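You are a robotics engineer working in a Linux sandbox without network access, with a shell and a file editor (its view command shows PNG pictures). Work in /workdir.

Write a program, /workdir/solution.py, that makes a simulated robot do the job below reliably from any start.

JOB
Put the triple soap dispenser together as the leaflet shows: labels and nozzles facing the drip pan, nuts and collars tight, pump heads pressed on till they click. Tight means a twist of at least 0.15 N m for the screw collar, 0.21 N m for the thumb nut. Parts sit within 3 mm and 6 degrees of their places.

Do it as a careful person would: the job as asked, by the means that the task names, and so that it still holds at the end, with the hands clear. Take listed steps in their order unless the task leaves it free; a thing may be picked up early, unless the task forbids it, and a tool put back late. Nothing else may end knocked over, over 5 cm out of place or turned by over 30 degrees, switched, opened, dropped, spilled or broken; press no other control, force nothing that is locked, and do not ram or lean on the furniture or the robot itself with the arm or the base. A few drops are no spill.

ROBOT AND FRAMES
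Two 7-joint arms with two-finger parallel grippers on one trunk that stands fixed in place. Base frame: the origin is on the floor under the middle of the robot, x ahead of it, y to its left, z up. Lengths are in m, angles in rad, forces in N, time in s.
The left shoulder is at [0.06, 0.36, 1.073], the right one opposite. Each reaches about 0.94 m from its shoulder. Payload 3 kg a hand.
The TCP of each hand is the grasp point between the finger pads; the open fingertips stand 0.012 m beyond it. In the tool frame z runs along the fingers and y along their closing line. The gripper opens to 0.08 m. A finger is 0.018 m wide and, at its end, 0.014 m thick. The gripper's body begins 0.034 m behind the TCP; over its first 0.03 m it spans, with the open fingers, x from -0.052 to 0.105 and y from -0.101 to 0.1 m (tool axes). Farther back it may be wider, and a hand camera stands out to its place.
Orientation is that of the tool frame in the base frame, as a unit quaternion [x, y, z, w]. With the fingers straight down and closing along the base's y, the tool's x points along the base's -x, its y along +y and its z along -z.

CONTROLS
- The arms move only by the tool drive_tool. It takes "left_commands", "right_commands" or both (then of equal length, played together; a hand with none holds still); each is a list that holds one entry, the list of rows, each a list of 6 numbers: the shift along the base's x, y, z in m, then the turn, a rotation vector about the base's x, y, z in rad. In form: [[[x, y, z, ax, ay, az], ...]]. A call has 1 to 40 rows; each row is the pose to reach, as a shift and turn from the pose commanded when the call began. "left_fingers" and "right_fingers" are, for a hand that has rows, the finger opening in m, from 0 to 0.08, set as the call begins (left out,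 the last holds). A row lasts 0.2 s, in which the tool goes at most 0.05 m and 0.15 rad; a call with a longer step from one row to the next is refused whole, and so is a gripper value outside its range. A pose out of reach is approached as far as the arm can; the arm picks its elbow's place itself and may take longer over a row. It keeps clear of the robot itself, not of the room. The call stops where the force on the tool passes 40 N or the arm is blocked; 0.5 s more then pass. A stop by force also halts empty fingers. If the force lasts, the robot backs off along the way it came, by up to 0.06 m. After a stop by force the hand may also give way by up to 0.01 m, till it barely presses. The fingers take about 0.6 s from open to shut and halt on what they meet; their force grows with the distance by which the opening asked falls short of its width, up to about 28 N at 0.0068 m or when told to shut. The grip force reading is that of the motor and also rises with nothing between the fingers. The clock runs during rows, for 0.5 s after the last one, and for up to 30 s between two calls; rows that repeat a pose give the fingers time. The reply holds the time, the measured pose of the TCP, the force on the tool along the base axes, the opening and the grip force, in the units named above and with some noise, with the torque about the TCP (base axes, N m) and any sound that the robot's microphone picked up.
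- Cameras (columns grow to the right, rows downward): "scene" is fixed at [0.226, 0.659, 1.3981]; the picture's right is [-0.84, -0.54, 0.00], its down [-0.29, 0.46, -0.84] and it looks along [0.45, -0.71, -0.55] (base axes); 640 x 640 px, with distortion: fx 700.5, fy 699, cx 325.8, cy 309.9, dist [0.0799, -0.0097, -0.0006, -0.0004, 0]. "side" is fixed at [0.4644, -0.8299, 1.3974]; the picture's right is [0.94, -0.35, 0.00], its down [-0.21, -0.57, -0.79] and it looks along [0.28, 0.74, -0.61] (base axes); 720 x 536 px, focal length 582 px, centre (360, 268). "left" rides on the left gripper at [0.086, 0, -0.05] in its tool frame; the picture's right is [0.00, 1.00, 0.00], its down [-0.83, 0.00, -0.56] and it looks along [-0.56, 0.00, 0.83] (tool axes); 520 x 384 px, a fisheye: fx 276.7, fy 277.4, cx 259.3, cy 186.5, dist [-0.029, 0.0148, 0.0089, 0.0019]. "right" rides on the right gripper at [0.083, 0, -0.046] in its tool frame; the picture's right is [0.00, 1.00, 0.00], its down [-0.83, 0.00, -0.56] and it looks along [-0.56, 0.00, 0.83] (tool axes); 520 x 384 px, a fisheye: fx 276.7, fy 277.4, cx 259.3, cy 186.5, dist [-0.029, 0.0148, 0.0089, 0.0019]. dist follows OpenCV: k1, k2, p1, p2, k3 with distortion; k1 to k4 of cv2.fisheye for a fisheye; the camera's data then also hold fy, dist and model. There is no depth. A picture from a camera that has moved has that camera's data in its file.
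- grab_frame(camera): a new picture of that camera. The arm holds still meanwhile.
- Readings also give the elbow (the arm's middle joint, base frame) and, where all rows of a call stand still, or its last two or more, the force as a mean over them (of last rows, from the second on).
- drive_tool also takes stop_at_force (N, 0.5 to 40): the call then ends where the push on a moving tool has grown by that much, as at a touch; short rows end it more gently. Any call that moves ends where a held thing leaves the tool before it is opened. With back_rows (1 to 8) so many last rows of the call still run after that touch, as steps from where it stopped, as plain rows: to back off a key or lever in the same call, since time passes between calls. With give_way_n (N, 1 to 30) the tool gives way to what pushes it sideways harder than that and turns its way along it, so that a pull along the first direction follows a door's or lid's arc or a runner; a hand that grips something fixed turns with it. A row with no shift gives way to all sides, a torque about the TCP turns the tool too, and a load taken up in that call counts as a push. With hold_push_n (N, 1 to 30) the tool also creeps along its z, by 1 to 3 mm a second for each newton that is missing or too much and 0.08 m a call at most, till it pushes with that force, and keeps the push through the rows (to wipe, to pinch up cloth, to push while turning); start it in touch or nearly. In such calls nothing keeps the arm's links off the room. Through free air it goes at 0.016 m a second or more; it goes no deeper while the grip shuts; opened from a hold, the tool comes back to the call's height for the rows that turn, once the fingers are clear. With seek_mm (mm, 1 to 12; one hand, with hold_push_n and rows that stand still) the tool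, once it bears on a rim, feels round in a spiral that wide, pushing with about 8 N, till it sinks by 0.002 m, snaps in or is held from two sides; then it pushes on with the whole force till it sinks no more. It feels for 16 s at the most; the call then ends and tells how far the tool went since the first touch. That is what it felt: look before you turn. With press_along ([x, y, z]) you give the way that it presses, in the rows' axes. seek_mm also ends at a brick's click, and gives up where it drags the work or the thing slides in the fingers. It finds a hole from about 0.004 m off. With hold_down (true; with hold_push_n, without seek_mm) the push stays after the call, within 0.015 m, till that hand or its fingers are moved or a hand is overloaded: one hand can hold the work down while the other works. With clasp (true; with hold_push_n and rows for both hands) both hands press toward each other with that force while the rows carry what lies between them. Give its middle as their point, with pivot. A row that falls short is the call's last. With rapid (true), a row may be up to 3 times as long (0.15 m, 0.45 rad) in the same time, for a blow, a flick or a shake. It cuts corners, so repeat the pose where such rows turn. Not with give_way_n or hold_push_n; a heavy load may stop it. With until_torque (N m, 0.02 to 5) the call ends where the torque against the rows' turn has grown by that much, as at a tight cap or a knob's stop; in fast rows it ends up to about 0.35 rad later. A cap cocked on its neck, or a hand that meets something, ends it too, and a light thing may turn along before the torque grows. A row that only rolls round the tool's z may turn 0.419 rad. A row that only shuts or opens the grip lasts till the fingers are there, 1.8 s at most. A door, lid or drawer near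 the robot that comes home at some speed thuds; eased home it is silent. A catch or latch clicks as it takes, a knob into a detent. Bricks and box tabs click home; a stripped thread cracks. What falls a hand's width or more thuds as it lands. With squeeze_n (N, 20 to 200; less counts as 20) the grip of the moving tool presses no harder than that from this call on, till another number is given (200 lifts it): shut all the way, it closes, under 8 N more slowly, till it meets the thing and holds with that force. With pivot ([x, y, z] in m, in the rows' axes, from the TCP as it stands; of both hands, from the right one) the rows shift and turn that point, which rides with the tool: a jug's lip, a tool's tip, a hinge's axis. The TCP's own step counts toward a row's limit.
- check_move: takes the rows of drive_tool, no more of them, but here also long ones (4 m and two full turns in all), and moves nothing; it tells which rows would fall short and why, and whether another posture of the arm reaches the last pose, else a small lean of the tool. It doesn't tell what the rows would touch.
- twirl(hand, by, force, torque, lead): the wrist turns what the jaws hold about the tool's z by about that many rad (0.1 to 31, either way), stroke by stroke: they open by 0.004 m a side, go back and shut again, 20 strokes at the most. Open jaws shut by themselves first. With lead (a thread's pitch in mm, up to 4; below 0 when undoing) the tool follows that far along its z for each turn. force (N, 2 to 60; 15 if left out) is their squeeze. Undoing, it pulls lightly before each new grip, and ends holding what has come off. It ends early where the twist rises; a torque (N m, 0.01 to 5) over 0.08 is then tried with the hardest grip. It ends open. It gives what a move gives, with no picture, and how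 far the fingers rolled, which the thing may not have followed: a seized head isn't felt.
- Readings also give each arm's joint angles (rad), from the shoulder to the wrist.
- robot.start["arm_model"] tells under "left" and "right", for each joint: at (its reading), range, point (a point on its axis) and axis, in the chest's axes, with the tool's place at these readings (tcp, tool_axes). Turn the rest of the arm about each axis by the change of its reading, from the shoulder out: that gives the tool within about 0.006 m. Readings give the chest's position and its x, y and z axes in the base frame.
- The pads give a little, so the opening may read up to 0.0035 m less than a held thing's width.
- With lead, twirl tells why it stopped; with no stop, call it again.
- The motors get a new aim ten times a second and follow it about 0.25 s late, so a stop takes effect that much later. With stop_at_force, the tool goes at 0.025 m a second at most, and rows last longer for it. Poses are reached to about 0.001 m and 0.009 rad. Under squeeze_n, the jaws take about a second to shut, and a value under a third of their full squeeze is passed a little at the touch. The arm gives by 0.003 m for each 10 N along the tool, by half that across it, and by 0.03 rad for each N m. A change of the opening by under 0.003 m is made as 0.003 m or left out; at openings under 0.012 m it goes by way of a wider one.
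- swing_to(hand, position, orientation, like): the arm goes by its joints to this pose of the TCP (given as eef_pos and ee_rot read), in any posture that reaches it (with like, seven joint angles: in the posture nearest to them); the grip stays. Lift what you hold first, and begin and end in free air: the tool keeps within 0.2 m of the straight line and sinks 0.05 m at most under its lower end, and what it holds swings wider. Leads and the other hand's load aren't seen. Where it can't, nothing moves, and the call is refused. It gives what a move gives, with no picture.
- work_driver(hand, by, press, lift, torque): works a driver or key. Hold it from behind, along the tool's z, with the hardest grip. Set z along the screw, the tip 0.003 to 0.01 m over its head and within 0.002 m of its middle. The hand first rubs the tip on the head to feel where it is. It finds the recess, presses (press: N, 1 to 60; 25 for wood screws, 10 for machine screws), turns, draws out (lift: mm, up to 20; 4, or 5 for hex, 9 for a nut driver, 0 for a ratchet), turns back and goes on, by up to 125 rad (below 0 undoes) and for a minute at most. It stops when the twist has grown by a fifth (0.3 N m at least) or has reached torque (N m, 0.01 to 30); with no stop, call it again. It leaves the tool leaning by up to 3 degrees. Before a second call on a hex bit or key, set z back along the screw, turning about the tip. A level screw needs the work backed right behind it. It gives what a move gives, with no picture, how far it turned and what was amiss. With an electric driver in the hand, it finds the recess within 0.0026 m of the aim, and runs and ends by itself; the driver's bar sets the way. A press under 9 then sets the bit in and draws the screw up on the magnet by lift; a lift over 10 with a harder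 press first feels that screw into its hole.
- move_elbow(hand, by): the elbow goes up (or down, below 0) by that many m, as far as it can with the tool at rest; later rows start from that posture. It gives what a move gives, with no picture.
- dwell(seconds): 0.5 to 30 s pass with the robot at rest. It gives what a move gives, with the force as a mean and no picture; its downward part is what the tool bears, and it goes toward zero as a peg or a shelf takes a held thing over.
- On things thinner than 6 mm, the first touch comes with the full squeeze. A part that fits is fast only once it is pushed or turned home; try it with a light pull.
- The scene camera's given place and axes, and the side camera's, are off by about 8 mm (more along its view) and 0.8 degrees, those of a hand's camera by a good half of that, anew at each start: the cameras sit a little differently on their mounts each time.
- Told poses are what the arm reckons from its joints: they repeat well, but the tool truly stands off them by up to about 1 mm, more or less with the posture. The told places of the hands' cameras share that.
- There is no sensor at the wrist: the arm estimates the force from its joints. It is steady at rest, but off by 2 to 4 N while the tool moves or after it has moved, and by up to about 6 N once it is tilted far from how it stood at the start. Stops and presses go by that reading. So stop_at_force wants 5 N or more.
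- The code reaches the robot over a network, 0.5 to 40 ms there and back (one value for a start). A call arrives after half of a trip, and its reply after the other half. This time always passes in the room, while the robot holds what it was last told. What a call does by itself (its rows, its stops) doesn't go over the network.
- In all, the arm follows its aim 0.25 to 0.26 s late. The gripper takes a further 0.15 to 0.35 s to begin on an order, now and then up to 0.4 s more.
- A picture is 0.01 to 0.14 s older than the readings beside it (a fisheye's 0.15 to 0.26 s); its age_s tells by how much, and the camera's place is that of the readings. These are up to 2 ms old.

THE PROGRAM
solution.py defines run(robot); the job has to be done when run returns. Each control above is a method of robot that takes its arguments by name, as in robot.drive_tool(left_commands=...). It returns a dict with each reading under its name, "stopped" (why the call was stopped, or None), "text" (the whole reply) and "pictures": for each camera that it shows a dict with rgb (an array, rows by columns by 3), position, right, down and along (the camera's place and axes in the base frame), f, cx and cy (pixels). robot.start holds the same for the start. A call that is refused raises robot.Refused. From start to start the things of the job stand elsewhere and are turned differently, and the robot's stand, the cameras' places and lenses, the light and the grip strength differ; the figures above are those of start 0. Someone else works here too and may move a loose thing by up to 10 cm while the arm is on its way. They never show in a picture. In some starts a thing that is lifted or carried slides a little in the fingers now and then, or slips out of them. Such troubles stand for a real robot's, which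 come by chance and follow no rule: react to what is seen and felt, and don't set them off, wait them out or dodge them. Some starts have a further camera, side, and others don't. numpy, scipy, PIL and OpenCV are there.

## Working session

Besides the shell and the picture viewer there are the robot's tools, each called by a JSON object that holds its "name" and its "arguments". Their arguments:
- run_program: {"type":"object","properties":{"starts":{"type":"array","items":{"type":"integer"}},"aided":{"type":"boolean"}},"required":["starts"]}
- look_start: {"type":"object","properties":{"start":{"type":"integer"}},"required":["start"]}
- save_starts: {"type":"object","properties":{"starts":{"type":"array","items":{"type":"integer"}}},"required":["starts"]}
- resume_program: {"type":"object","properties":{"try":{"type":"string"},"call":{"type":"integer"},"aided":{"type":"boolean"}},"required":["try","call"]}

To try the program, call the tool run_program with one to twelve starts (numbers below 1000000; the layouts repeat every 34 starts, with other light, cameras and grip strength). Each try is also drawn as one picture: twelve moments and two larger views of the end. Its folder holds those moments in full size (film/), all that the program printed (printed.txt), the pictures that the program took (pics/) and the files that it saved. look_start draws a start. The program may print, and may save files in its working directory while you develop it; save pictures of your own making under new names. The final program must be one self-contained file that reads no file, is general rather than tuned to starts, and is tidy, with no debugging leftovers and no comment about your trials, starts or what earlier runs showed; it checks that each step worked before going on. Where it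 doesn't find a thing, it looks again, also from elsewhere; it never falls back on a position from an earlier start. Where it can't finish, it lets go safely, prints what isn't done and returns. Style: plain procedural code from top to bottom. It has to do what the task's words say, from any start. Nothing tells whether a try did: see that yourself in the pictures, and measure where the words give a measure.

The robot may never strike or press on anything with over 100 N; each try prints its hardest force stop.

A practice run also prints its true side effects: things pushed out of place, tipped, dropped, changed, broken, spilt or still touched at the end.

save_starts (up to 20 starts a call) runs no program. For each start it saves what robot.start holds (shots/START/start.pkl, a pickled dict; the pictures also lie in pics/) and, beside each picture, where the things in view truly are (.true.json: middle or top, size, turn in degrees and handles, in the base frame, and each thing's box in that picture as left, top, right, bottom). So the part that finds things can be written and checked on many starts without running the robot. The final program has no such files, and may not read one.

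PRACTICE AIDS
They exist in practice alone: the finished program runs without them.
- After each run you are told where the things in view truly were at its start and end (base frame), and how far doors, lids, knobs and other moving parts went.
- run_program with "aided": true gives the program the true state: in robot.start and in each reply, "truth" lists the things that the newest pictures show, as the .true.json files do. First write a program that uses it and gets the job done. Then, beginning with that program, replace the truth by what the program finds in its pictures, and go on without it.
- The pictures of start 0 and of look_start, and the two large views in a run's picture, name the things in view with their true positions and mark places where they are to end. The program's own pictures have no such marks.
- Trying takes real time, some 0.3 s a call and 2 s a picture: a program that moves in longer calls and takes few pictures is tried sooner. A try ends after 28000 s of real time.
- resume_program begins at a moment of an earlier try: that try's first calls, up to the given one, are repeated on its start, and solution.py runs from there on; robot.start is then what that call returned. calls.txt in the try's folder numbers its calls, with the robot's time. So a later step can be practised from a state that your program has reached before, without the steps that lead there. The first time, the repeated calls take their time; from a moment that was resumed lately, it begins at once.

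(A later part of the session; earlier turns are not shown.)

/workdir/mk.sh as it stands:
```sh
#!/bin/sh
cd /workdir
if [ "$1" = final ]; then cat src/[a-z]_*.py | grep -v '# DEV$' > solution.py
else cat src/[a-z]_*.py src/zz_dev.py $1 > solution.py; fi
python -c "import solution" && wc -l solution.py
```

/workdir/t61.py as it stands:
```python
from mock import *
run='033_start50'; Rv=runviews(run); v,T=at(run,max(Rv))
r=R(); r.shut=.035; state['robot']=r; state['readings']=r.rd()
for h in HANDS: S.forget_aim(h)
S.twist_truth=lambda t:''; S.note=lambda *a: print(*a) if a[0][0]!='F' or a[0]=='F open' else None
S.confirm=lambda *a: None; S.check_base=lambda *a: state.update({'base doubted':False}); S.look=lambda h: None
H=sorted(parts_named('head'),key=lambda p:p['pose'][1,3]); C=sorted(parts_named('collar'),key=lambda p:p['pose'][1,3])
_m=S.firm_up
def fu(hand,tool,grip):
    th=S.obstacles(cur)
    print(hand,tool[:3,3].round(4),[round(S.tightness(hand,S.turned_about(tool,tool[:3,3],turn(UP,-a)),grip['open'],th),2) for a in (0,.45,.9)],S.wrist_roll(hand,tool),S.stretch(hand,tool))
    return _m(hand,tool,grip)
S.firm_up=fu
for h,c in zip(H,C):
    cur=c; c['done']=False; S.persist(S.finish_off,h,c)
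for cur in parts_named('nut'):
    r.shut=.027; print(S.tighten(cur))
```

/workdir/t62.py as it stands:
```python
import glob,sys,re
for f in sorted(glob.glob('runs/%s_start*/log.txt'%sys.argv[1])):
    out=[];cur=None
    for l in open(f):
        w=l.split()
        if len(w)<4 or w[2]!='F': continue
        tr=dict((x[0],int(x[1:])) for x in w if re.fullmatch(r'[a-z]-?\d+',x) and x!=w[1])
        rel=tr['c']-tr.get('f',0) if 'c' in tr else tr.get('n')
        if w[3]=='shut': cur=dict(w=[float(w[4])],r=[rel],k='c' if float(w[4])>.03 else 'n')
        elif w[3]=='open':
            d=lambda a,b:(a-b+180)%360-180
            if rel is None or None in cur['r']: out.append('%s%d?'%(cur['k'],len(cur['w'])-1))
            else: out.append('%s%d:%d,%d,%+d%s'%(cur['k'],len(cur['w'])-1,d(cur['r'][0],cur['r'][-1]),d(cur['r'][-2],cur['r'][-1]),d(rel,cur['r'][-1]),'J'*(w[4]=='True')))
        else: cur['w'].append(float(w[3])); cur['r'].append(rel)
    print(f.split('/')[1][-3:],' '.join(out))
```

View /workdir/v/o.png

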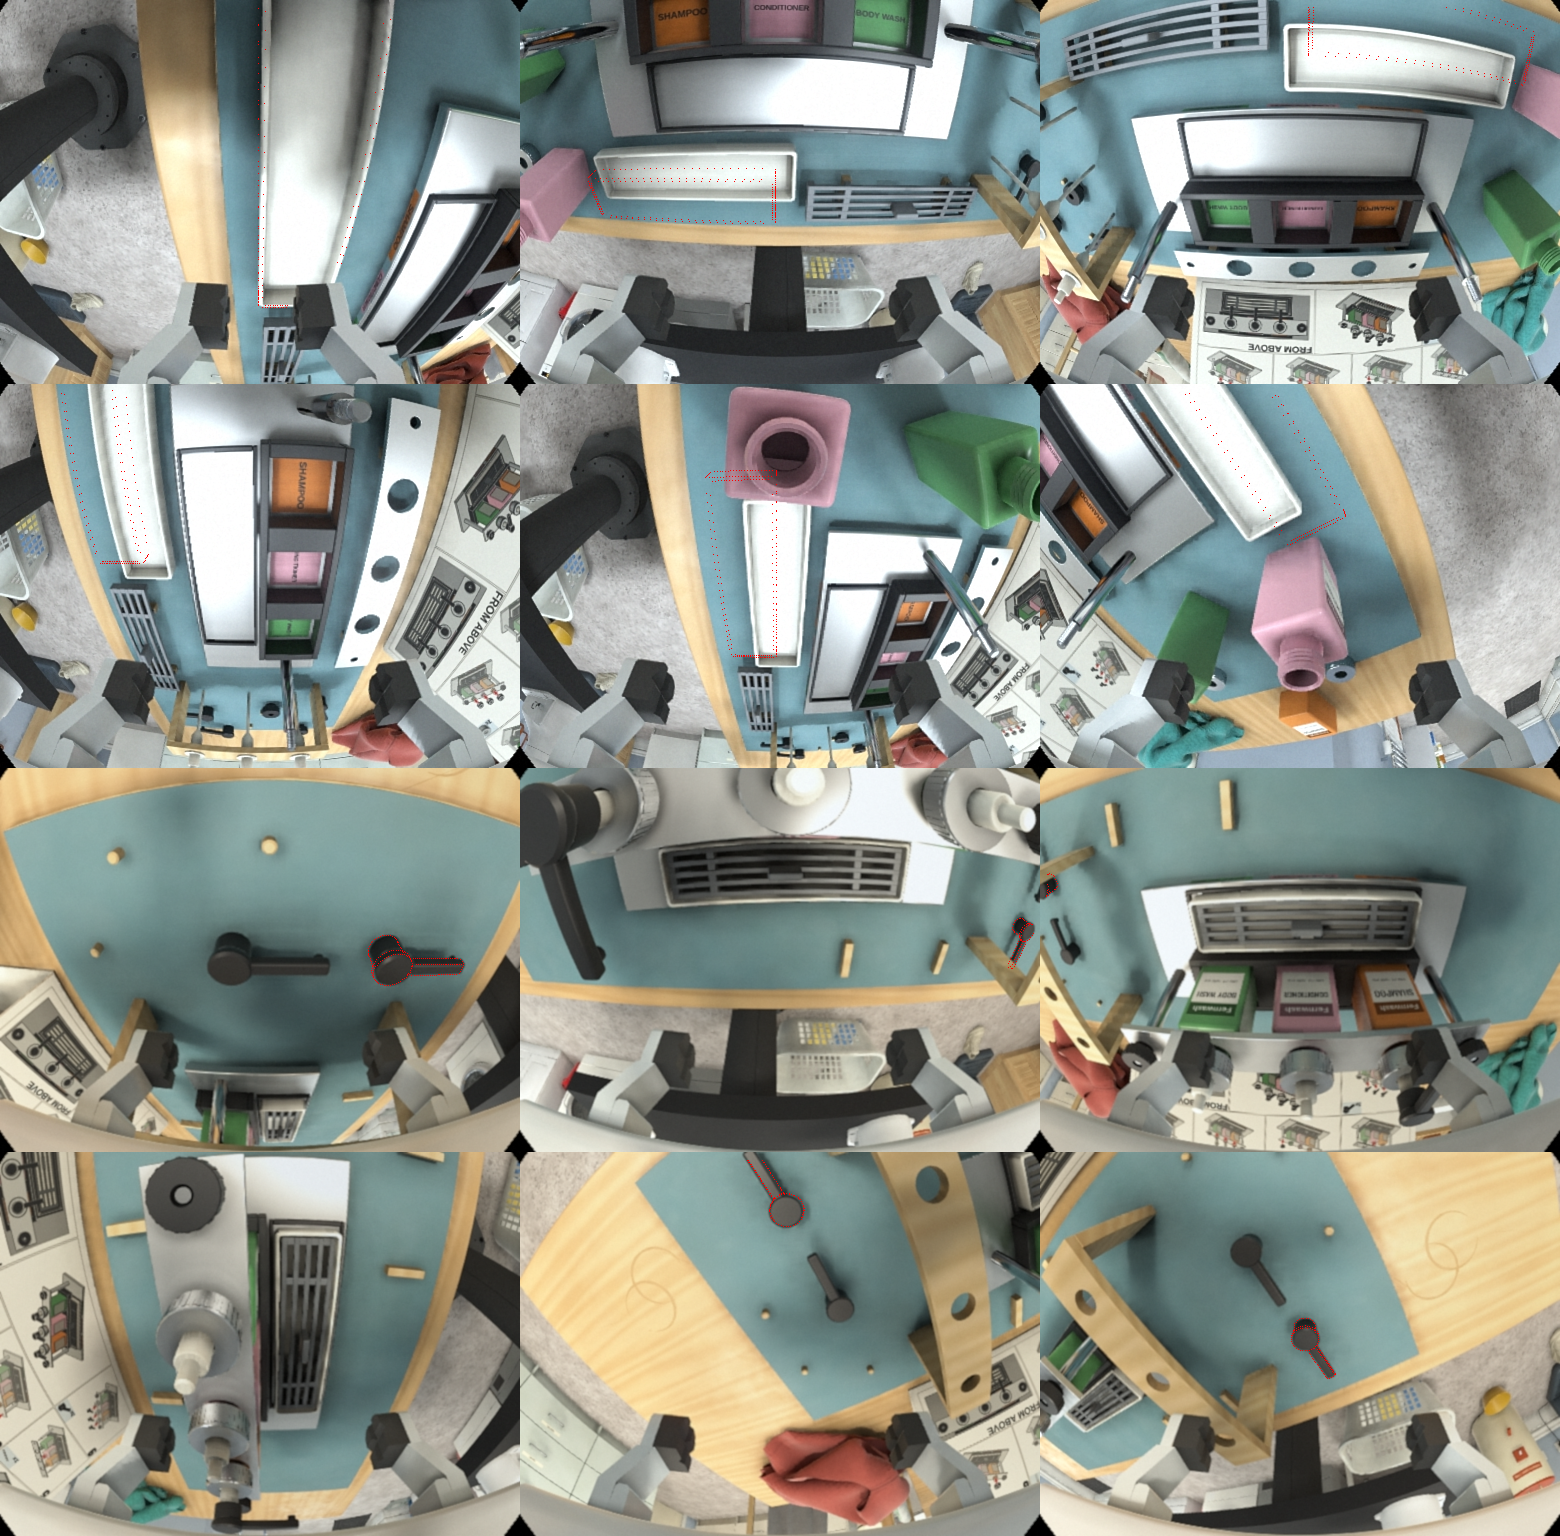

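```bash
cd /workdir; ./mk.sh; time python t10.py 17 | tail -5; python t61.py | tail -5
```

```text
2061 solution.py

== 17 0.0
pan l0>0:0.1 | grat l12>12s:1.5 l0>0:0.4 | park r23>23s:2.1 | body l12>12:0.6 | cond l0>0:0.2 | sham l0>0s:4.1 l55>35s:2.5 l0>0:0.0 (4s)| bar r0>0:0.6 | nut r0>0:0.1 | nut r24>24:1.3 | pump r12>12:0.7 | pump r12>12:0.6 | pump r0>0:0.2 | coll l12>12:0.9 | coll l0>0:0.4 | coll l0>0:0.2 | head r12>12:1.0 (11s)| head r12>12:1.0 (12s)| head r0>0s:2.1 r0>0:0.1 (12s)| twirl nut torque asked for 10 [ 0. -0.  0.]
right [ 0.7647 -0.0305  0.8745] [np.float64(0.94), np.float64(1.11), np.float64(1.12)] 0.8726366372535814 0.6899627259526281
F open False 
F open False 
True
real	0m51.499s
user	0m50.130s
sys	0m1.619s
```

{"name": "run_program", "arguments": {"starts": [213,216,217,218,219,222,223,227,228,231,232,235]}}

```text
start 213: the program ran to its end; ended at 1842 s after 911 calls; force stops 0; side effects: none; picture: runs/038_start213/film.png
truly, at the start (base frame, m): shampoo flask middle [0.816, 0.455, 0.798], turned 39.0 degrees; dip tube pump middle [0.654, -0.223, 0.818], turned -90.0 degrees; conditioner flask middle [0.764, 0.21, 0.807], turned -165.0 degrees; dip tube pump middle [0.72, -0.223, 0.818], turned -90.0 degrees; body wash flask middle [0.667, 0.412, 0.798], turned -3.0 degrees; dip tube pump middle [0.786, -0.223, 0.818], turned -90.0 degrees; lock bar middle [0.848, 0.0, 0.764], turned -90.0 degrees; drip pan middle [0.605, 0.1, 0.758], turned -90.0 degrees; drip grate middle [0.605, -0.114, 0.773], turned -90.0 degrees; screw collar middle [0.66, 0.315, 0.757], turned -90.0 degrees; pump head middle [0.63, -0.29, 0.759], turned -90.0 degrees; screw collar middle [0.711, 0.318, 0.757], turned -7.0 degrees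; pump head middle [0.72, -0.29, 0.759], turned -90.0 degrees; screw collar middle [0.787, 0.299, 0.757], turned -2.0 degrees; pump head middle [0.81, -0.29, 0.759], turned -90.0 degrees; thumb nut middle [0.67, -0.352, 0.757], turned -9.0 degrees
truly, at the end (base frame, m): shampoo flask middle [0.764, 0.07, 0.819], turned -91.0 degrees; dip tube pump middle [0.764, 0.071, 0.842], turned 132.0 degrees; conditioner flask middle [0.764, 0.0, 0.819], turned -91.0 degrees; dip tube pump middle [0.765, 0.0, 0.842], turned -2.0 degrees; body wash flask middle [0.764, -0.069, 0.819], turned -91.0 degrees; dip tube pump middle [0.765, -0.07, 0.842], turned 133.0 degrees; lock bar middle [0.764, 0.0, 0.856], turned 91.0 degrees; drip pan middle [0.703, 0.0, 0.77], turned -90.0 degrees; drip grate middle [0.703, 0.001, 0.779], turned -90.0 degrees; screw collar middle [0.764, 0.07, 0.873], turned 55.0 degrees; pump head middle [0.745, -0.069, 0.905], turned -93.0 degrees; screw collar middle [0.764, 0.0, 0.873], turned 157.0 degrees; pump head middle [0.744, 0.071, 0.905], turned -92.0 degrees; screw collar middle [0.764, -0.069, 0.873], turned -28.0 degrees; pump head middle [0.744, 0.0, 0.905], turned -92.0 degrees; thumb nut middle [0.764, 0.13, 0.868], turned -99.0 degrees
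seated 17 calls 911 real 3200

start 216: the program ran to its end; ended at 1875 s after 951 calls; force stops 0; side effects: none; picture: runs/038_start216/film.png
truly, at the start (base frame, m): shampoo flask middle [0.814, 0.191, 0.807], turned -78.0 degrees; dip tube pump middle [0.654, -0.223, 0.818], turned -90.0 degrees; conditioner flask middle [0.635, 0.225, 0.807], turned -96.0 degrees; dip tube pump middle [0.72, -0.223, 0.818], turned -90.0 degrees; body wash flask middle [0.722, 0.213, 0.807], turned -86.0 degrees; dip tube pump middle [0.786, -0.223, 0.818], turned -90.0 degrees; lock bar middle [0.848, 0.0, 0.764], turned -90.0 degrees; drip pan middle [0.605, 0.1, 0.758], turned -90.0 degrees; drip grate middle [0.605, -0.114, 0.773], turned -90.0 degrees; screw collar middle [0.652, 0.292, 0.757], turned 8.0 degrees; pump head middle [0.64, -0.36, 0.759], turned -155.0 degrees; screw collar middle [0.731, 0.364, 0.757], turned 161.0 degrees; pump head middle [0.72, -0.29, 0.759], turned -90.0 degrees; screw collar middle [0.809, 0.342, 0.757], turned 156.0 degrees; pump head middle [0.825, -0.378, 0.759], turned 4.0 degrees; thumb nut middle [0.642, -0.273, 0.757], turned -119.0 degrees
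truly, at the end (base frame, m): shampoo flask middle [0.765, 0.069, 0.819], turned -91.0 degrees; dip tube pump middle [0.764, 0.069, 0.842], turned -177.0 degrees; conditioner flask middle [0.764, -0.001, 0.819], turned -91.0 degrees; dip tube pump middle [0.764, -0.001, 0.842], turned -102.0 degrees; body wash flask middle [0.764, -0.071, 0.819], turned -91.0 degrees; dip tube pump middle [0.764, -0.07, 0.842], turned -160.0 degrees; lock bar middle [0.764, 0.0, 0.856], turned 90.0 degrees; drip pan middle [0.702, 0.001, 0.77], turned -90.0 degrees; drip grate middle [0.703, 0.0, 0.779], turned -90.0 degrees; screw collar middle [0.764, -0.071, 0.873], turned 44.0 degrees; pump head middle [0.744, 0.069, 0.905], turned -92.0 degrees; screw collar middle [0.765, 0.069, 0.873], turned 66.0 degrees; pump head middle [0.744, -0.07, 0.905], turned -91.0 degrees; screw collar middle [0.764, -0.001, 0.873], turned 24.0 degrees; pump head middle [0.743, -0.001, 0.905], turned -90.0 degrees; thumb nut middle [0.765, 0.13, 0.868], turned -172.0 degrees
143 t249 MISHAP the bar slipped out of the fingers
504 t1074 MISHAP the collar is not where it was
seated 17 calls 951 real 3211

start 217: the program ran to its end; ended at 2084 s after 1063 calls; force stops 0; side effects: none; picture: runs/038_start217/film.png
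truly, at the start (base frame, m): shampoo flask middle [0.794, 0.213, 0.807], turned -70.0 degrees; dip tube pump middle [0.654, -0.223, 0.818], turned -90.0 degrees; conditioner flask middle [0.635, 0.225, 0.807], turned -96.0 degrees; dip tube pump middle [0.72, -0.223, 0.818], turned -90.0 degrees; body wash flask middle [0.787, 0.46, 0.764], turned 167.0 degrees; dip tube pump middle [0.786, -0.223, 0.818], turned -90.0 degrees; lock bar middle [0.848, 0.0, 0.764], turned -90.0 degrees; drip pan middle [0.568, 0.101, 0.758], turned -89.0 degrees; drip grate middle [0.605, -0.114, 0.773], turned -90.0 degrees; screw collar middle [0.657, 0.286, 0.757], turned 103.0 degrees; pump head middle [0.62, -0.33, 0.759], turned -55.0 degrees; screw collar middle [0.722, 0.267, 0.757], turned 115.0 degrees; pump head middle [0.72, -0.29, 0.759], turned -90.0 degrees; screw collar middle [0.795, 0.316, 0.757], turned -31.0 degrees; pump head middle [0.81, -0.29, 0.759], turned -90.0 degrees; thumb nut middle [0.689, -0.341, 0.757], turned 173.0 degrees
truly, at the end (base frame, m): shampoo flask middle [0.763, 0.07, 0.819], turned -91.0 degrees; dip tube pump middle [0.764, 0.07, 0.842], turned -179.0 degrees; conditioner flask middle [0.763, 0.0, 0.819], turned -90.0 degrees; dip tube pump middle [0.764, 0.0, 0.842], turned -122.0 degrees; body wash flask middle [0.763, -0.07, 0.819], turned -91.0 degrees; dip tube pump middle [0.764, -0.07, 0.842], turned -163.0 degrees; lock bar middle [0.764, 0.0, 0.856], turned 90.0 degrees; drip pan middle [0.702, -0.001, 0.77], turned -90.0 degrees; drip grate middle [0.702, -0.001, 0.779], turned -90.0 degrees; screw collar middle [0.763, 0.07, 0.873], turned 129.0 degrees; pump head middle [0.743, 0.0, 0.905], turned -90.0 degrees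; screw collar middle [0.763, -0.07, 0.873], turned 126.0 degrees; pump head middle [0.744, 0.071, 0.906], turned -93.0 degrees; screw collar middle [0.763, 0.0, 0.873], turned -39.0 degrees; pump head middle [0.743, -0.069, 0.905], turned -93.0 degrees; thumb nut middle [0.764, -0.13, 0.868], turned 78.0 degrees
529 t1151 MISHAP the collar is not where it was
seated 17 calls 1063 real 3600

start 218: the program ran to its end; ended at 2119 s after 1047 calls; force stops 0; side effects: none; picture: runs/038_start218/film.png
truly, at the start (base frame, m): shampoo flask middle [0.819, 0.459, 0.764], turned 78.0 degrees; dip tube pump middle [0.654, -0.223, 0.818], turned -90.0 degrees; conditioner flask middle [0.731, 0.24, 0.807], turned 179.0 degrees; dip tube pump middle [0.72, -0.223, 0.818], turned -90.0 degrees; body wash flask middle [0.707, 0.43, 0.798], turned 26.0 degrees; dip tube pump middle [0.786, -0.223, 0.818], turned -90.0 degrees; lock bar middle [0.848, 0.0, 0.764], turned -90.0 degrees; drip pan middle [0.556, 0.187, 0.757], turned -96.0 degrees; drip grate middle [0.605, -0.114, 0.773], turned -90.0 degrees; screw collar middle [0.814, 0.246, 0.757], turned -118.0 degrees; pump head middle [0.64, -0.35, 0.759], turned 120.0 degrees; screw collar middle [0.72, 0.358, 0.757], turned -113.0 degrees; pump head middle [0.723, -0.268, 0.759], turned -93.0 degrees; screw collar middle [0.766, 0.303, 0.757], turned 3.0 degrees; pump head middle [0.81, -0.29, 0.759], turned -90.0 degrees; thumb nut middle [0.738, -0.327, 0.757], turned 5.0 degrees
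truly, at the end (base frame, m): shampoo flask middle [0.765, 0.071, 0.819], turned -91.0 degrees; dip tube pump middle [0.766, 0.072, 0.842], turned 132.0 degrees; conditioner flask middle [0.765, 0.001, 0.819], turned -91.0 degrees; dip tube pump middle [0.765, 0.0, 0.842], turned 158.0 degrees; body wash flask middle [0.765, -0.069, 0.819], turned -91.0 degrees; dip tube pump middle [0.764, -0.069, 0.842], turned 123.0 degrees; lock bar middle [0.766, 0.0, 0.856], turned 90.0 degrees; drip pan middle [0.703, 0.001, 0.77], turned -90.0 degrees; drip grate middle [0.704, 0.001, 0.779], turned -90.0 degrees; screw collar middle [0.765, -0.069, 0.873], turned -131.0 degrees; pump head middle [0.746, 0.072, 0.905], turned -91.0 degrees; screw collar middle [0.765, 0.071, 0.873], turned -168.0 degrees; pump head middle [0.745, 0.0, 0.905], turned -92.0 degrees; screw collar middle [0.765, 0.001, 0.873], turned -68.0 degrees; pump head middle [0.744, -0.068, 0.905], turned -92.0 degrees; thumb nut middle [0.765, -0.129, 0.868], turned -111.0 degrees
198 t329 MISHAP the conditioner slipped out of the fingers
818 t1761 MISHAP the head slipped out of the fingers
seated 17 calls 1047 real 3630

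start 219: the program ran to its end; ended at 2006 s after 978 calls; force stops 0; side effects: none; picture: runs/038_start219/film.png
truly, at the start (base frame, m): shampoo flask middle [0.763, 0.227, 0.807], turned 133.0 degrees; dip tube pump middle [0.654, -0.223, 0.818], turned -90.0 degrees; conditioner flask middle [0.635, 0.225, 0.807], turned -96.0 degrees; dip tube pump middle [0.72, -0.223, 0.818], turned -90.0 degrees; body wash flask middle [0.774, 0.442, 0.764], turned -129.0 degrees; dip tube pump middle [0.786, -0.223, 0.818], turned -90.0 degrees; lock bar middle [0.848, 0.0, 0.764], turned -90.0 degrees; drip pan middle [0.605, 0.1, 0.758], turned -90.0 degrees; drip grate middle [0.605, -0.114, 0.773], turned -90.0 degrees; screw collar middle [0.668, 0.285, 0.757], turned -91.0 degrees; pump head middle [0.627, -0.356, 0.759], turned -158.0 degrees; screw collar middle [0.74, 0.315, 0.757], turned -90.0 degrees; pump head middle [0.712, -0.29, 0.759], turned -53.0 degrees; screw collar middle [0.82, 0.315, 0.757], turned -90.0 degrees; pump head middle [0.832, -0.268, 0.759], turned 4.0 degrees; thumb nut middle [0.714, -0.369, 0.757], turned -30.0 degrees
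truly, at the end (base frame, m): shampoo flask middle [0.765, 0.069, 0.819], turned -91.0 degrees; dip tube pump middle [0.765, 0.069, 0.842], turned 143.0 degrees; conditioner flask middle [0.765, -0.001, 0.819], turned -91.0 degrees; dip tube pump middle [0.765, 0.0, 0.842], turned -172.0 degrees; body wash flask middle [0.765, -0.071, 0.819], turned -91.0 degrees; dip tube pump middle [0.764, -0.072, 0.842], turned -162.0 degrees; lock bar middle [0.766, 0.0, 0.856], turned 90.0 degrees; drip pan middle [0.703, -0.001, 0.77], turned -90.0 degrees; drip grate middle [0.703, -0.001, 0.779], turned -90.0 degrees; screw collar middle [0.765, 0.069, 0.873], turned 176.0 degrees; pump head middle [0.744, 0.069, 0.905], turned -92.0 degrees; screw collar middle [0.765, -0.001, 0.873], turned 108.0 degrees; pump head middle [0.745, -0.001, 0.905], turned -88.0 degrees; screw collar middle [0.765, -0.071, 0.873], turned 162.0 degrees; pump head middle [0.744, -0.071, 0.905], turned -91.0 degrees; thumb nut middle [0.765, -0.131, 0.868], turned -126.0 degrees
seated 17 calls 978 real 3490

start 222: the program ran to its end; ended at 2199 s after 1102 calls; force stops 0; side effects: none; picture: runs/038_start222/film.png
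truly, at the start (base frame, m): shampoo flask middle [0.8, 0.222, 0.807], turned 150.0 degrees; dip tube pump middle [0.654, -0.223, 0.818], turned -90.0 degrees; conditioner flask middle [0.691, 0.226, 0.807], turned 72.0 degrees; dip tube pump middle [0.72, -0.223, 0.818], turned -90.0 degrees; body wash flask middle [0.786, 0.443, 0.764], turned -154.0 degrees; dip tube pump middle [0.786, -0.223, 0.818], turned -90.0 degrees; lock bar middle [0.848, 0.0, 0.764], turned -90.0 degrees; drip pan middle [0.605, 0.1, 0.758], turned -90.0 degrees; drip grate middle [0.605, -0.114, 0.773], turned -90.0 degrees; screw collar middle [0.66, 0.315, 0.757], turned -90.0 degrees; pump head middle [0.633, -0.282, 0.759], turned -44.0 degrees; screw collar middle [0.685, 0.369, 0.757], turned 64.0 degrees; pump head middle [0.72, -0.29, 0.759], turned -90.0 degrees; screw collar middle [0.727, 0.294, 0.757], turned 95.0 degrees; pump head middle [0.824, -0.29, 0.759], turned -63.0 degrees; thumb nut middle [0.674, -0.346, 0.757], turned -127.0 degrees
truly, at the end (base frame, m): shampoo flask middle [0.765, 0.071, 0.819], turned -91.0 degrees; dip tube pump middle [0.766, 0.071, 0.842], turned -23.0 degrees; conditioner flask middle [0.765, 0.001, 0.819], turned -90.0 degrees; dip tube pump middle [0.766, 0.001, 0.842], turned 79.0 degrees; body wash flask middle [0.765, -0.069, 0.819], turned -91.0 degrees; dip tube pump middle [0.766, -0.069, 0.842], turned -162.0 degrees; lock bar middle [0.766, 0.0, 0.856], turned 90.0 degrees; drip pan middle [0.704, 0.002, 0.77], turned -90.0 degrees; drip grate middle [0.703, 0.002, 0.779], turned -90.0 degrees; screw collar middle [0.765, 0.001, 0.873], turned 161.0 degrees; pump head middle [0.746, -0.068, 0.905], turned -93.0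 degrees; screw collar middle [0.765, -0.069, 0.873], turned 153.0 degrees; pump head middle [0.746, 0.072, 0.905], turned -92.0 degrees; screw collar middle [0.765, 0.071, 0.873], turned 41.0 degrees; pump head middle [0.746, 0.002, 0.905], turned -92.0 degrees; thumb nut middle [0.765, 0.131, 0.868], turned 103.0 degrees
613 t1341 MISHAP the collar is not where it was
seated 17 calls 1102 real 3848

start 223: the program ran to its end; ended at 2017 s after 1047 calls; force stops 0; side effects: none; picture: runs/038_start223/film.png
truly, at the start (base frame, m): shampoo flask middle [0.8, 0.424, 0.807], turned 5.0 degrees; dip tube pump middle [0.654, -0.173, 0.818], turned -90.0 degrees; conditioner flask middle [0.61, 0.491, 0.764], turned 73.0 degrees; dip tube pump middle [0.72, -0.173, 0.818], turned -90.0 degrees; body wash flask middle [0.728, 0.275, 0.807], turned -87.0 degrees; dip tube pump middle [0.786, -0.173, 0.818], turned -90.0 degrees; lock bar middle [0.848, 0.05, 0.764], turned -90.0 degrees; drip pan middle [0.605, 0.15, 0.758], turned -90.0 degrees; drip grate middle [0.605, -0.064, 0.773], turned -90.0 degrees; screw collar middle [0.643, 0.341, 0.757], turned -62.0 degrees; pump head middle [0.63, -0.24, 0.759], turned -90.0 degrees; screw collar middle [0.738, 0.396, 0.757], turned -74.0 degrees; pump head middle [0.778, -0.323, 0.759], turned 4.0 degrees; screw collar middle [0.834, 0.342, 0.757], turned 140.0 degrees; pump head middle [0.81, -0.24, 0.759], turned -90.0 degrees; thumb nut middle [0.674, -0.294, 0.757], turned -177.0 degrees
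truly, at the end (base frame, m): shampoo flask middle [0.765, 0.12, 0.819], turned -91.0 degrees; dip tube pump middle [0.765, 0.12, 0.842], turned 28.0 degrees; conditioner flask middle [0.764, 0.05, 0.819], turned -90.0 degrees; dip tube pump middle [0.764, 0.049, 0.842], turned 133.0 degrees; body wash flask middle [0.765, -0.02, 0.819], turned -91.0 degrees; dip tube pump middle [0.764, -0.02, 0.842], turned -163.0 degrees; lock bar middle [0.765, 0.049, 0.856], turned -90.0 degrees; drip pan middle [0.702, 0.051, 0.77], turned -90.0 degrees; drip grate middle [0.703, 0.052, 0.779], turned -90.0 degrees; screw collar middle [0.765, 0.12, 0.873], turned -68.0 degrees; pump head middle [0.744, -0.019, 0.905], turned -92.0 degrees; screw collar middle [0.764, 0.05, 0.873], turned -151.0 degrees; pump head middle [0.745, 0.121, 0.905], turned -92.0 degrees; screw collar middle [0.765, -0.02, 0.873], turned 146.0 degrees; pump head middle [0.744, 0.05, 0.905], turned -91.0 degrees; thumb nut middle [0.765, 0.18, 0.868], turned 87.0 degrees
seated 17 calls 1047 real 3442

start 227: the program ran to its end; ended at 2043 s after 1012 calls; force stops 0; side effects: none; picture: runs/038_start227/film.png
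truly, at the start (base frame, m): shampoo flask middle [0.832, 0.442, 0.764], turned -9.0 degrees; dip tube pump middle [0.654, -0.223, 0.818], turned -90.0 degrees; conditioner flask middle [0.635, 0.225, 0.807], turned -96.0 degrees; dip tube pump middle [0.72, -0.223, 0.818], turned -90.0 degrees; body wash flask middle [0.728, 0.225, 0.807], turned -87.0 degrees; dip tube pump middle [0.786, -0.223, 0.818], turned -90.0 degrees; lock bar middle [0.848, 0.0, 0.764], turned -90.0 degrees; drip pan middle [0.605, 0.1, 0.758], turned -90.0 degrees; drip grate middle [0.605, -0.114, 0.773], turned -90.0 degrees; screw collar middle [0.66, 0.315, 0.757], turned -90.0 degrees; pump head middle [0.652, -0.329, 0.759], turned -74.0 degrees; screw collar middle [0.755, 0.329, 0.757], turned -89.0 degrees; pump head middle [0.732, -0.287, 0.759], turned -12.0 degrees; screw collar middle [0.689, 0.369, 0.757], turned -22.0 degrees; pump head middle [0.81, -0.29, 0.759], turned -90.0 degrees; thumb nut middle [0.717, -0.372, 0.757], turned 130.0 degrees
truly, at the end (base frame, m): shampoo flask middle [0.765, 0.07, 0.819], turned -91.0 degrees; dip tube pump middle [0.765, 0.07, 0.842], turned 175.0 degrees; conditioner flask middle [0.764, 0.0, 0.819], turned -91.0 degrees; dip tube pump middle [0.764, 0.0, 0.842], turned -122.0 degrees; body wash flask middle [0.764, -0.07, 0.819], turned -91.0 degrees; dip tube pump middle [0.765, -0.07, 0.842], turned -171.0 degrees; lock bar middle [0.764, -0.001, 0.856], turned 90.0 degrees; drip pan middle [0.702, 0.0, 0.77], turned -91.0 degrees; drip grate middle [0.702, 0.0, 0.779], turned -90.0 degrees; screw collar middle [0.764, 0.0, 0.873], turned 108.0 degrees; pump head middle [0.744, 0.071, 0.905], turned -92.0 degrees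; screw collar middle [0.765, 0.07, 0.873], turned -176.0 degrees; pump head middle [0.744, -0.069, 0.905], turned -93.0 degrees; screw collar middle [0.764, -0.07, 0.873], turned -4.0 degrees; pump head middle [0.744, 0.001, 0.905], turned -92.0 degrees; thumb nut middle [0.764, -0.13, 0.868], turned -151.0 degrees
seated 17 calls 1012 real 3606

start 228: the program ran to its end; ended at 1967 s after 945 calls; force stops 0; side effects: none; picture: runs/038_start228/film.png
truly, at the start (base frame, m): shampoo flask middle [0.86, 0.161, 0.807], turned 162.0 degrees; dip tube pump middle [0.654, -0.273, 0.818], turned -90.0 degrees; conditioner flask middle [0.74, 0.15, 0.807], turned -78.0 degrees; dip tube pump middle [0.72, -0.273, 0.818], turned -90.0 degrees; body wash flask middle [0.671, 0.397, 0.764], turned -111.0 degrees; dip tube pump middle [0.786, -0.273, 0.818], turned -90.0 degrees; lock bar middle [0.848, -0.05, 0.764], turned -90.0 degrees; drip pan middle [0.605, 0.05, 0.758], turned -90.0 degrees; drip grate middle [0.605, -0.164, 0.773], turned -90.0 degrees; screw collar middle [0.66, 0.265, 0.757], turned -90.0 degrees; pump head middle [0.642, -0.328, 0.759], turned 68.0 degrees; screw collar middle [0.808, 0.315, 0.757], turned 92.0 degrees; pump head middle [0.732, -0.329, 0.759], turned 101.0 degrees; screw collar middle [0.81, 0.233, 0.757], turned 23.0 degrees; pump head middle [0.834, -0.376, 0.757], turned 1.0 degrees; thumb nut middle [0.667, -0.379, 0.757], turned -83.0 degrees
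truly, at the end (base frame, m): shampoo flask middle [0.764, 0.02, 0.819], turned -91.0 degrees; dip tube pump middle [0.764, 0.02, 0.842], turned -178.0 degrees; conditioner flask middle [0.764, -0.05, 0.819], turned -91.0 degrees; dip tube pump middle [0.764, -0.049, 0.842], turned -166.0 degrees; body wash flask middle [0.764, -0.12, 0.819], turned -91.0 degrees; dip tube pump middle [0.764, -0.119, 0.842], turned -163.0 degrees; lock bar middle [0.764, -0.049, 0.856], turned 90.0 degrees; drip pan middle [0.701, -0.05, 0.77], turned -90.0 degrees; drip grate middle [0.701, -0.05, 0.779], turned -90.0 degrees; screw collar middle [0.764, 0.02, 0.873], turned -73.0 degrees; pump head middle [0.743, -0.119, 0.905], turned -90.0 degrees; screw collar middle [0.764, -0.12, 0.873], turned -31.0 degrees; pump head middle [0.744, -0.049, 0.905], turned -92.0 degrees; screw collar middle [0.764, -0.05, 0.873], turned -13.0 degrees; pump head middle [0.743, 0.02, 0.905], turned -89.0 degrees; thumb nut middle [0.763, -0.18, 0.868], turned 143.0 degrees
seated 17 calls 945 real 3380

start 231: the program ran to its end; ended at 1947 s after 965 calls; force stops 0; side effects: none; picture: runs/038_start231/film.png
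truly, at the start (base frame, m): shampoo flask middle [0.82, 0.225, 0.807], turned -86.0 degrees; dip tube pump middle [0.654, -0.223, 0.818], turned -90.0 degrees; conditioner flask middle [0.739, 0.196, 0.807], turned 5.0 degrees; dip tube pump middle [0.72, -0.223, 0.818], turned -90.0 degrees; body wash flask middle [0.807, 0.449, 0.764], turned -164.0 degrees; dip tube pump middle [0.786, -0.223, 0.818], turned -90.0 degrees; lock bar middle [0.848, 0.0, 0.764], turned -90.0 degrees; drip pan middle [0.605, 0.1, 0.758], turned -90.0 degrees; drip grate middle [0.605, -0.114, 0.773], turned -90.0 degrees; screw collar middle [0.686, 0.288, 0.757], turned -29.0 degrees; pump head middle [0.63, -0.29, 0.759], turned -90.0 degrees; screw collar middle [0.714, 0.355, 0.757], turned 142.0 degrees; pump head middle [0.72, -0.29, 0.759], turned -90.0 degrees; screw collar middle [0.828, 0.294, 0.757], turned -8.0 degrees; pump head middle [0.81, -0.29, 0.759], turned -90.0 degrees; thumb nut middle [0.696, -0.364, 0.757], turned -54.0 degrees
truly, at the end (base frame, m): shampoo flask middle [0.764, 0.07, 0.819], turned -92.0 degrees; dip tube pump middle [0.764, 0.07, 0.842], turned 132.0 degrees; conditioner flask middle [0.764, 0.0, 0.819], turned -92.0 degrees; dip tube pump middle [0.763, 0.0, 0.842], turned 16.0 degrees; body wash flask middle [0.763, -0.07, 0.819], turned -92.0 degrees; dip tube pump middle [0.763, -0.07, 0.842], turned -155.0 degrees; lock bar middle [0.764, 0.001, 0.856], turned 90.0 degrees; drip pan middle [0.702, 0.0, 0.77], turned -90.0 degrees; drip grate middle [0.703, 0.0, 0.779], turned -90.0 degrees; screw collar middle [0.764, 0.0, 0.873], turned -88.0 degrees; pump head middle [0.744, 0.071, 0.905], turned -93.0 degrees; screw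 collar middle [0.763, -0.07, 0.873], turned 129.0 degrees; pump head middle [0.743, 0.0, 0.905], turned -91.0 degrees; screw collar middle [0.764, 0.07, 0.873], turned 150.0 degrees; pump head middle [0.743, -0.069, 0.905], turned -92.0 degrees; thumb nut middle [0.765, 0.13, 0.868], turned 137.0 degrees
seated 17 calls 965 real 3404

start 232: the program ran to its end; ended at 1954 s after 967 calls; force stops 0; side effects: none; picture: runs/038_start232/film.png
truly, at the start (base frame, m): shampoo flask middle [0.799, 0.375, 0.807], turned -166.0 degrees; dip tube pump middle [0.654, -0.223, 0.818], turned -90.0 degrees; conditioner flask middle [0.844, 0.234, 0.807], turned 176.0 degrees; dip tube pump middle [0.72, -0.223, 0.818], turned -90.0 degrees; body wash flask middle [0.701, 0.453, 0.764], turned -2.0 degrees; dip tube pump middle [0.786, -0.223, 0.818], turned -90.0 degrees; lock bar middle [0.848, 0.0, 0.764], turned -90.0 degrees; drip pan middle [0.57, 0.107, 0.758], turned -104.0 degrees; drip grate middle [0.605, -0.114, 0.773], turned -90.0 degrees; screw collar middle [0.647, 0.257, 0.757], turned -75.0 degrees; pump head middle [0.63, -0.29, 0.759], turned -90.0 degrees; screw collar middle [0.738, 0.246, 0.757], turned 26.0 degrees; pump head middle [0.72, -0.29, 0.759], turned -90.0 degrees; screw collar middle [0.793, 0.314, 0.757], turned 2.0 degrees; pump head middle [0.832, -0.298, 0.759], turned 96.0 degrees; thumb nut middle [0.664, -0.367, 0.757], turned 22.0 degrees
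truly, at the end (base frame, m): shampoo flask middle [0.765, 0.07, 0.819], turned -91.0 degrees; dip tube pump middle [0.765, 0.07, 0.842], turned 133.0 degrees; conditioner flask middle [0.765, 0.0, 0.819], turned -90.0 degrees; dip tube pump middle [0.766, 0.0, 0.842], turned -158.0 degrees; body wash flask middle [0.765, -0.07, 0.819], turned -90.0 degrees; dip tube pump middle [0.764, -0.07, 0.842], turned -162.0 degrees; lock bar middle [0.766, 0.001, 0.856], turned 90.0 degrees; drip pan middle [0.703, 0.0, 0.77], turned -90.0 degrees; drip grate middle [0.704, 0.001, 0.779], turned -90.0 degrees; screw collar middle [0.765, 0.07, 0.873], turned -154.0 degrees; pump head middle [0.746, 0.0, 0.905], turned -91.0 degrees; screw collar middle [0.765, -0.07, 0.873], turned 41.0 degrees; pump head middle [0.745, 0.07, 0.905], turned -92.0 degrees; screw collar middle [0.765, 0.0, 0.873], turned -112.0 degrees; pump head middle [0.744, -0.069, 0.905], turned -92.0 degrees; thumb nut middle [0.765, 0.13, 0.868], turned -47.0 degrees
550 t1223 MISHAP the collar slipped out of the fingers
seated 17 calls 967 real 3427

start 235: the program ran to its end; ended at 1863 s after 915 calls; force stops 0; side effects: none; picture: runs/038_start235/film.png
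truly, at the start (base frame, m): shampoo flask middle [0.739, 0.379, 0.798], turned 3.0 degrees; dip tube pump middle [0.654, -0.273, 0.818], turned -90.0 degrees; conditioner flask middle [0.635, 0.175, 0.807], turned -96.0 degrees; dip tube pump middle [0.72, -0.273, 0.818], turned -90.0 degrees; body wash flask middle [0.717, 0.141, 0.807], turned -83.0 degrees; dip tube pump middle [0.786, -0.273, 0.818], turned -90.0 degrees; lock bar middle [0.848, -0.05, 0.764], turned -90.0 degrees; drip pan middle [0.605, 0.05, 0.758], turned -90.0 degrees; drip grate middle [0.605, -0.164, 0.773], turned -90.0 degrees; screw collar middle [0.629, 0.293, 0.757], turned 150.0 degrees; pump head middle [0.63, -0.34, 0.759], turned -90.0 degrees; screw collar middle [0.81, 0.197, 0.757], turned 0.0 degrees; pump head middle [0.72, -0.34, 0.759], turned -90.0 degrees; screw collar middle [0.753, 0.318, 0.757], turned 79.0 degrees; pump head middle [0.81, -0.34, 0.759], turned -90.0 degrees; thumb nut middle [0.677, -0.414, 0.757], turned -111.0 degrees
truly, at the end (base frame, m): shampoo flask middle [0.764, 0.02, 0.819], turned -91.0 degrees; dip tube pump middle [0.765, 0.02, 0.842], turned 8.0 degrees; conditioner flask middle [0.764, -0.05, 0.819], turned -91.0 degrees; dip tube pump middle [0.763, -0.05, 0.842], turned -162.0 degrees; body wash flask middle [0.764, -0.12, 0.819], turned -91.0 degrees; dip tube pump middle [0.763, -0.119, 0.842], turned -163.0 degrees; lock bar middle [0.764, -0.051, 0.856], turned 90.0 degrees; drip pan middle [0.702, -0.049, 0.77], turned -90.0 degrees; drip grate middle [0.702, -0.05, 0.779], turned -90.0 degrees; screw collar middle [0.764, 0.02, 0.873], turned 108.0 degrees; pump head middle [0.743, -0.119, 0.905], turned -92.0 degrees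; screw collar middle [0.764, -0.12, 0.873], turned 15.0 degrees; pump head middle [0.745, 0.021, 0.905], turned -92.0 degrees; screw collar middle [0.764, -0.05, 0.873], turned 133.0 degrees; pump head middle [0.743, -0.049, 0.905], turned -92.0 degrees; thumb nut middle [0.764, -0.18, 0.868], turned -26.0 degrees
seated 17 calls 915 real 3217
```

```bash
cd /workdir; cp -r src v/src_038; python t62.py 038 2>&1 | tail -15; for s in 216 217 222; do echo == $s; grep -n -B3 -A4 "collar is not where" runs/038_start$s/log.txt | cut -c1-200; done; grep -c "UNWIND\|SHORT" runs/038*/log.txt
```

```text
213 n3? n8? c4? c2? c6? c10? c5? c4? c3?
216 n4? n2? c3? c6? c4? c5? c2? c2?
217 n5? n3? c9? c5? c6? c3? c8? c10? c3?
218 n6? n5? c3? c3? c7? c4? c6? c4?
219 n3? n6? c9? c5? c4? c3? c7? c8?
222 n8? n4? c3? c7? c2? c5? c5? c4? c6?
223 n5? n7? c4? c5? c3? c7? c2? c6?
227 n7? n7? c6? c4? c3? c2? c7? c6?
228 n6? n7? c5? c2? c4? c6? c3? c2?
231 n9? n5? c8? c7? c9? c3? c3? c6?
232 n8? n5? c5? c5? c5? c6? c2? c2?
235 n3? n4? c3? c7? c4? c4? c2? c7?
== 216
147-495 t1054 confirm pump 0.67 0.98 0.48 [0.009 0.176 0.022] 
148-495 t1054 PLAN collar left 0.94 seat [-0.200 -0.057 -0.978 0.652 0.291 0.766] [0.147 -0.147 -0.978 0.765 -0.070 0.889] 0.0353
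149-504 t1074 confirm collar 0 0 0.000121 [0.0000 0.0000 0.0000] 
150:504 t1074 MISHAP the collar is not where it was
151-521 t1100 found collar 0 
152-521 t1100 found collar 0.57 
153-521 t1100 PLAN collar left 0.88 seat [-0.020 -0.207 -0.978 0.705 0.306 0.766] [0.147 -0.147 -0.978 0.765 -0.071 0.888] 0.0353
154-527 t1116 confirm collar 0.67 0.63 0.48 [0.0 -1.4 0.0] 
== 217
152-521 t1134 confirm pump 0.62 0.98 0.50 [-0.430 -0.113 -0.012] 
153-521 t1134 PLAN collar left 0.89 seat [0.144 0.150 -0.978 0.721 0.267 0.767] [0.148 -0.146 -0.978 0.763 -0.070 0.888] 0.0353
154-529 t1151 confirm collar 0 0 0.01103 [0.0000 0.0000 0.0000] 
155:529 t1151 MISHAP the collar is not where it was
156-546 t1175 found collar 0 
157-546 t1175 found collar 0.49 
158-546 t1175 PLAN collar left 0.79 seat [0.024 -0.207 -0.978 0.641 0.219 0.768] [0.148 -0.146 -0.978 0.763 -0.071 0.889] 0.0353
159-552 t1192 confirm collar 0.62 0.62 0.44 [-0.440 0.406 -0.041] 
== 222
181-605 t1323 home collar True 1.09
182-605 t1323 PLAN collar left 0.35 seat [0.000 -0.000 -1.000 0.726 0.295 0.767] [0.000 0.000 -1.000 0.765 -0.000 0.889] 0.0353
183-613 t1341 confirm collar 0 0 0.001092 [0.0000 0.0000 0.0000] 
184:613 t1341 MISHAP the collar is not where it was
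185-630 t1365 found collar -0 
186-630 t1365 found collar 0.46 
187-630 t1365 PLAN collar left 0.38 seat [-0.000 0.000 -1.000 0.661 0.316 0.767] [0.000 0.000 -1.000 0.766 0.001 0.889] 0.0353
188-635 t1379 confirm collar 0.66 0.74 0.48 [0.780 -0.927 0.059] 
runs/038_start213/log.txt:0
runs/038_start216/log.txt:0
runs/038_start217/log.txt:0
runs/038_start218/log.txt:0
runs/038_start219/log.txt:0
runs/038_start222/log.txt:0
runs/038_start223/log.txt:1
runs/038_start227/log.txt:0
runs/038_start228/log.txt:0
runs/038_start231/log.txt:0
runs/038_start232/log.txt:0
runs/038_start235/log.txt:0
```

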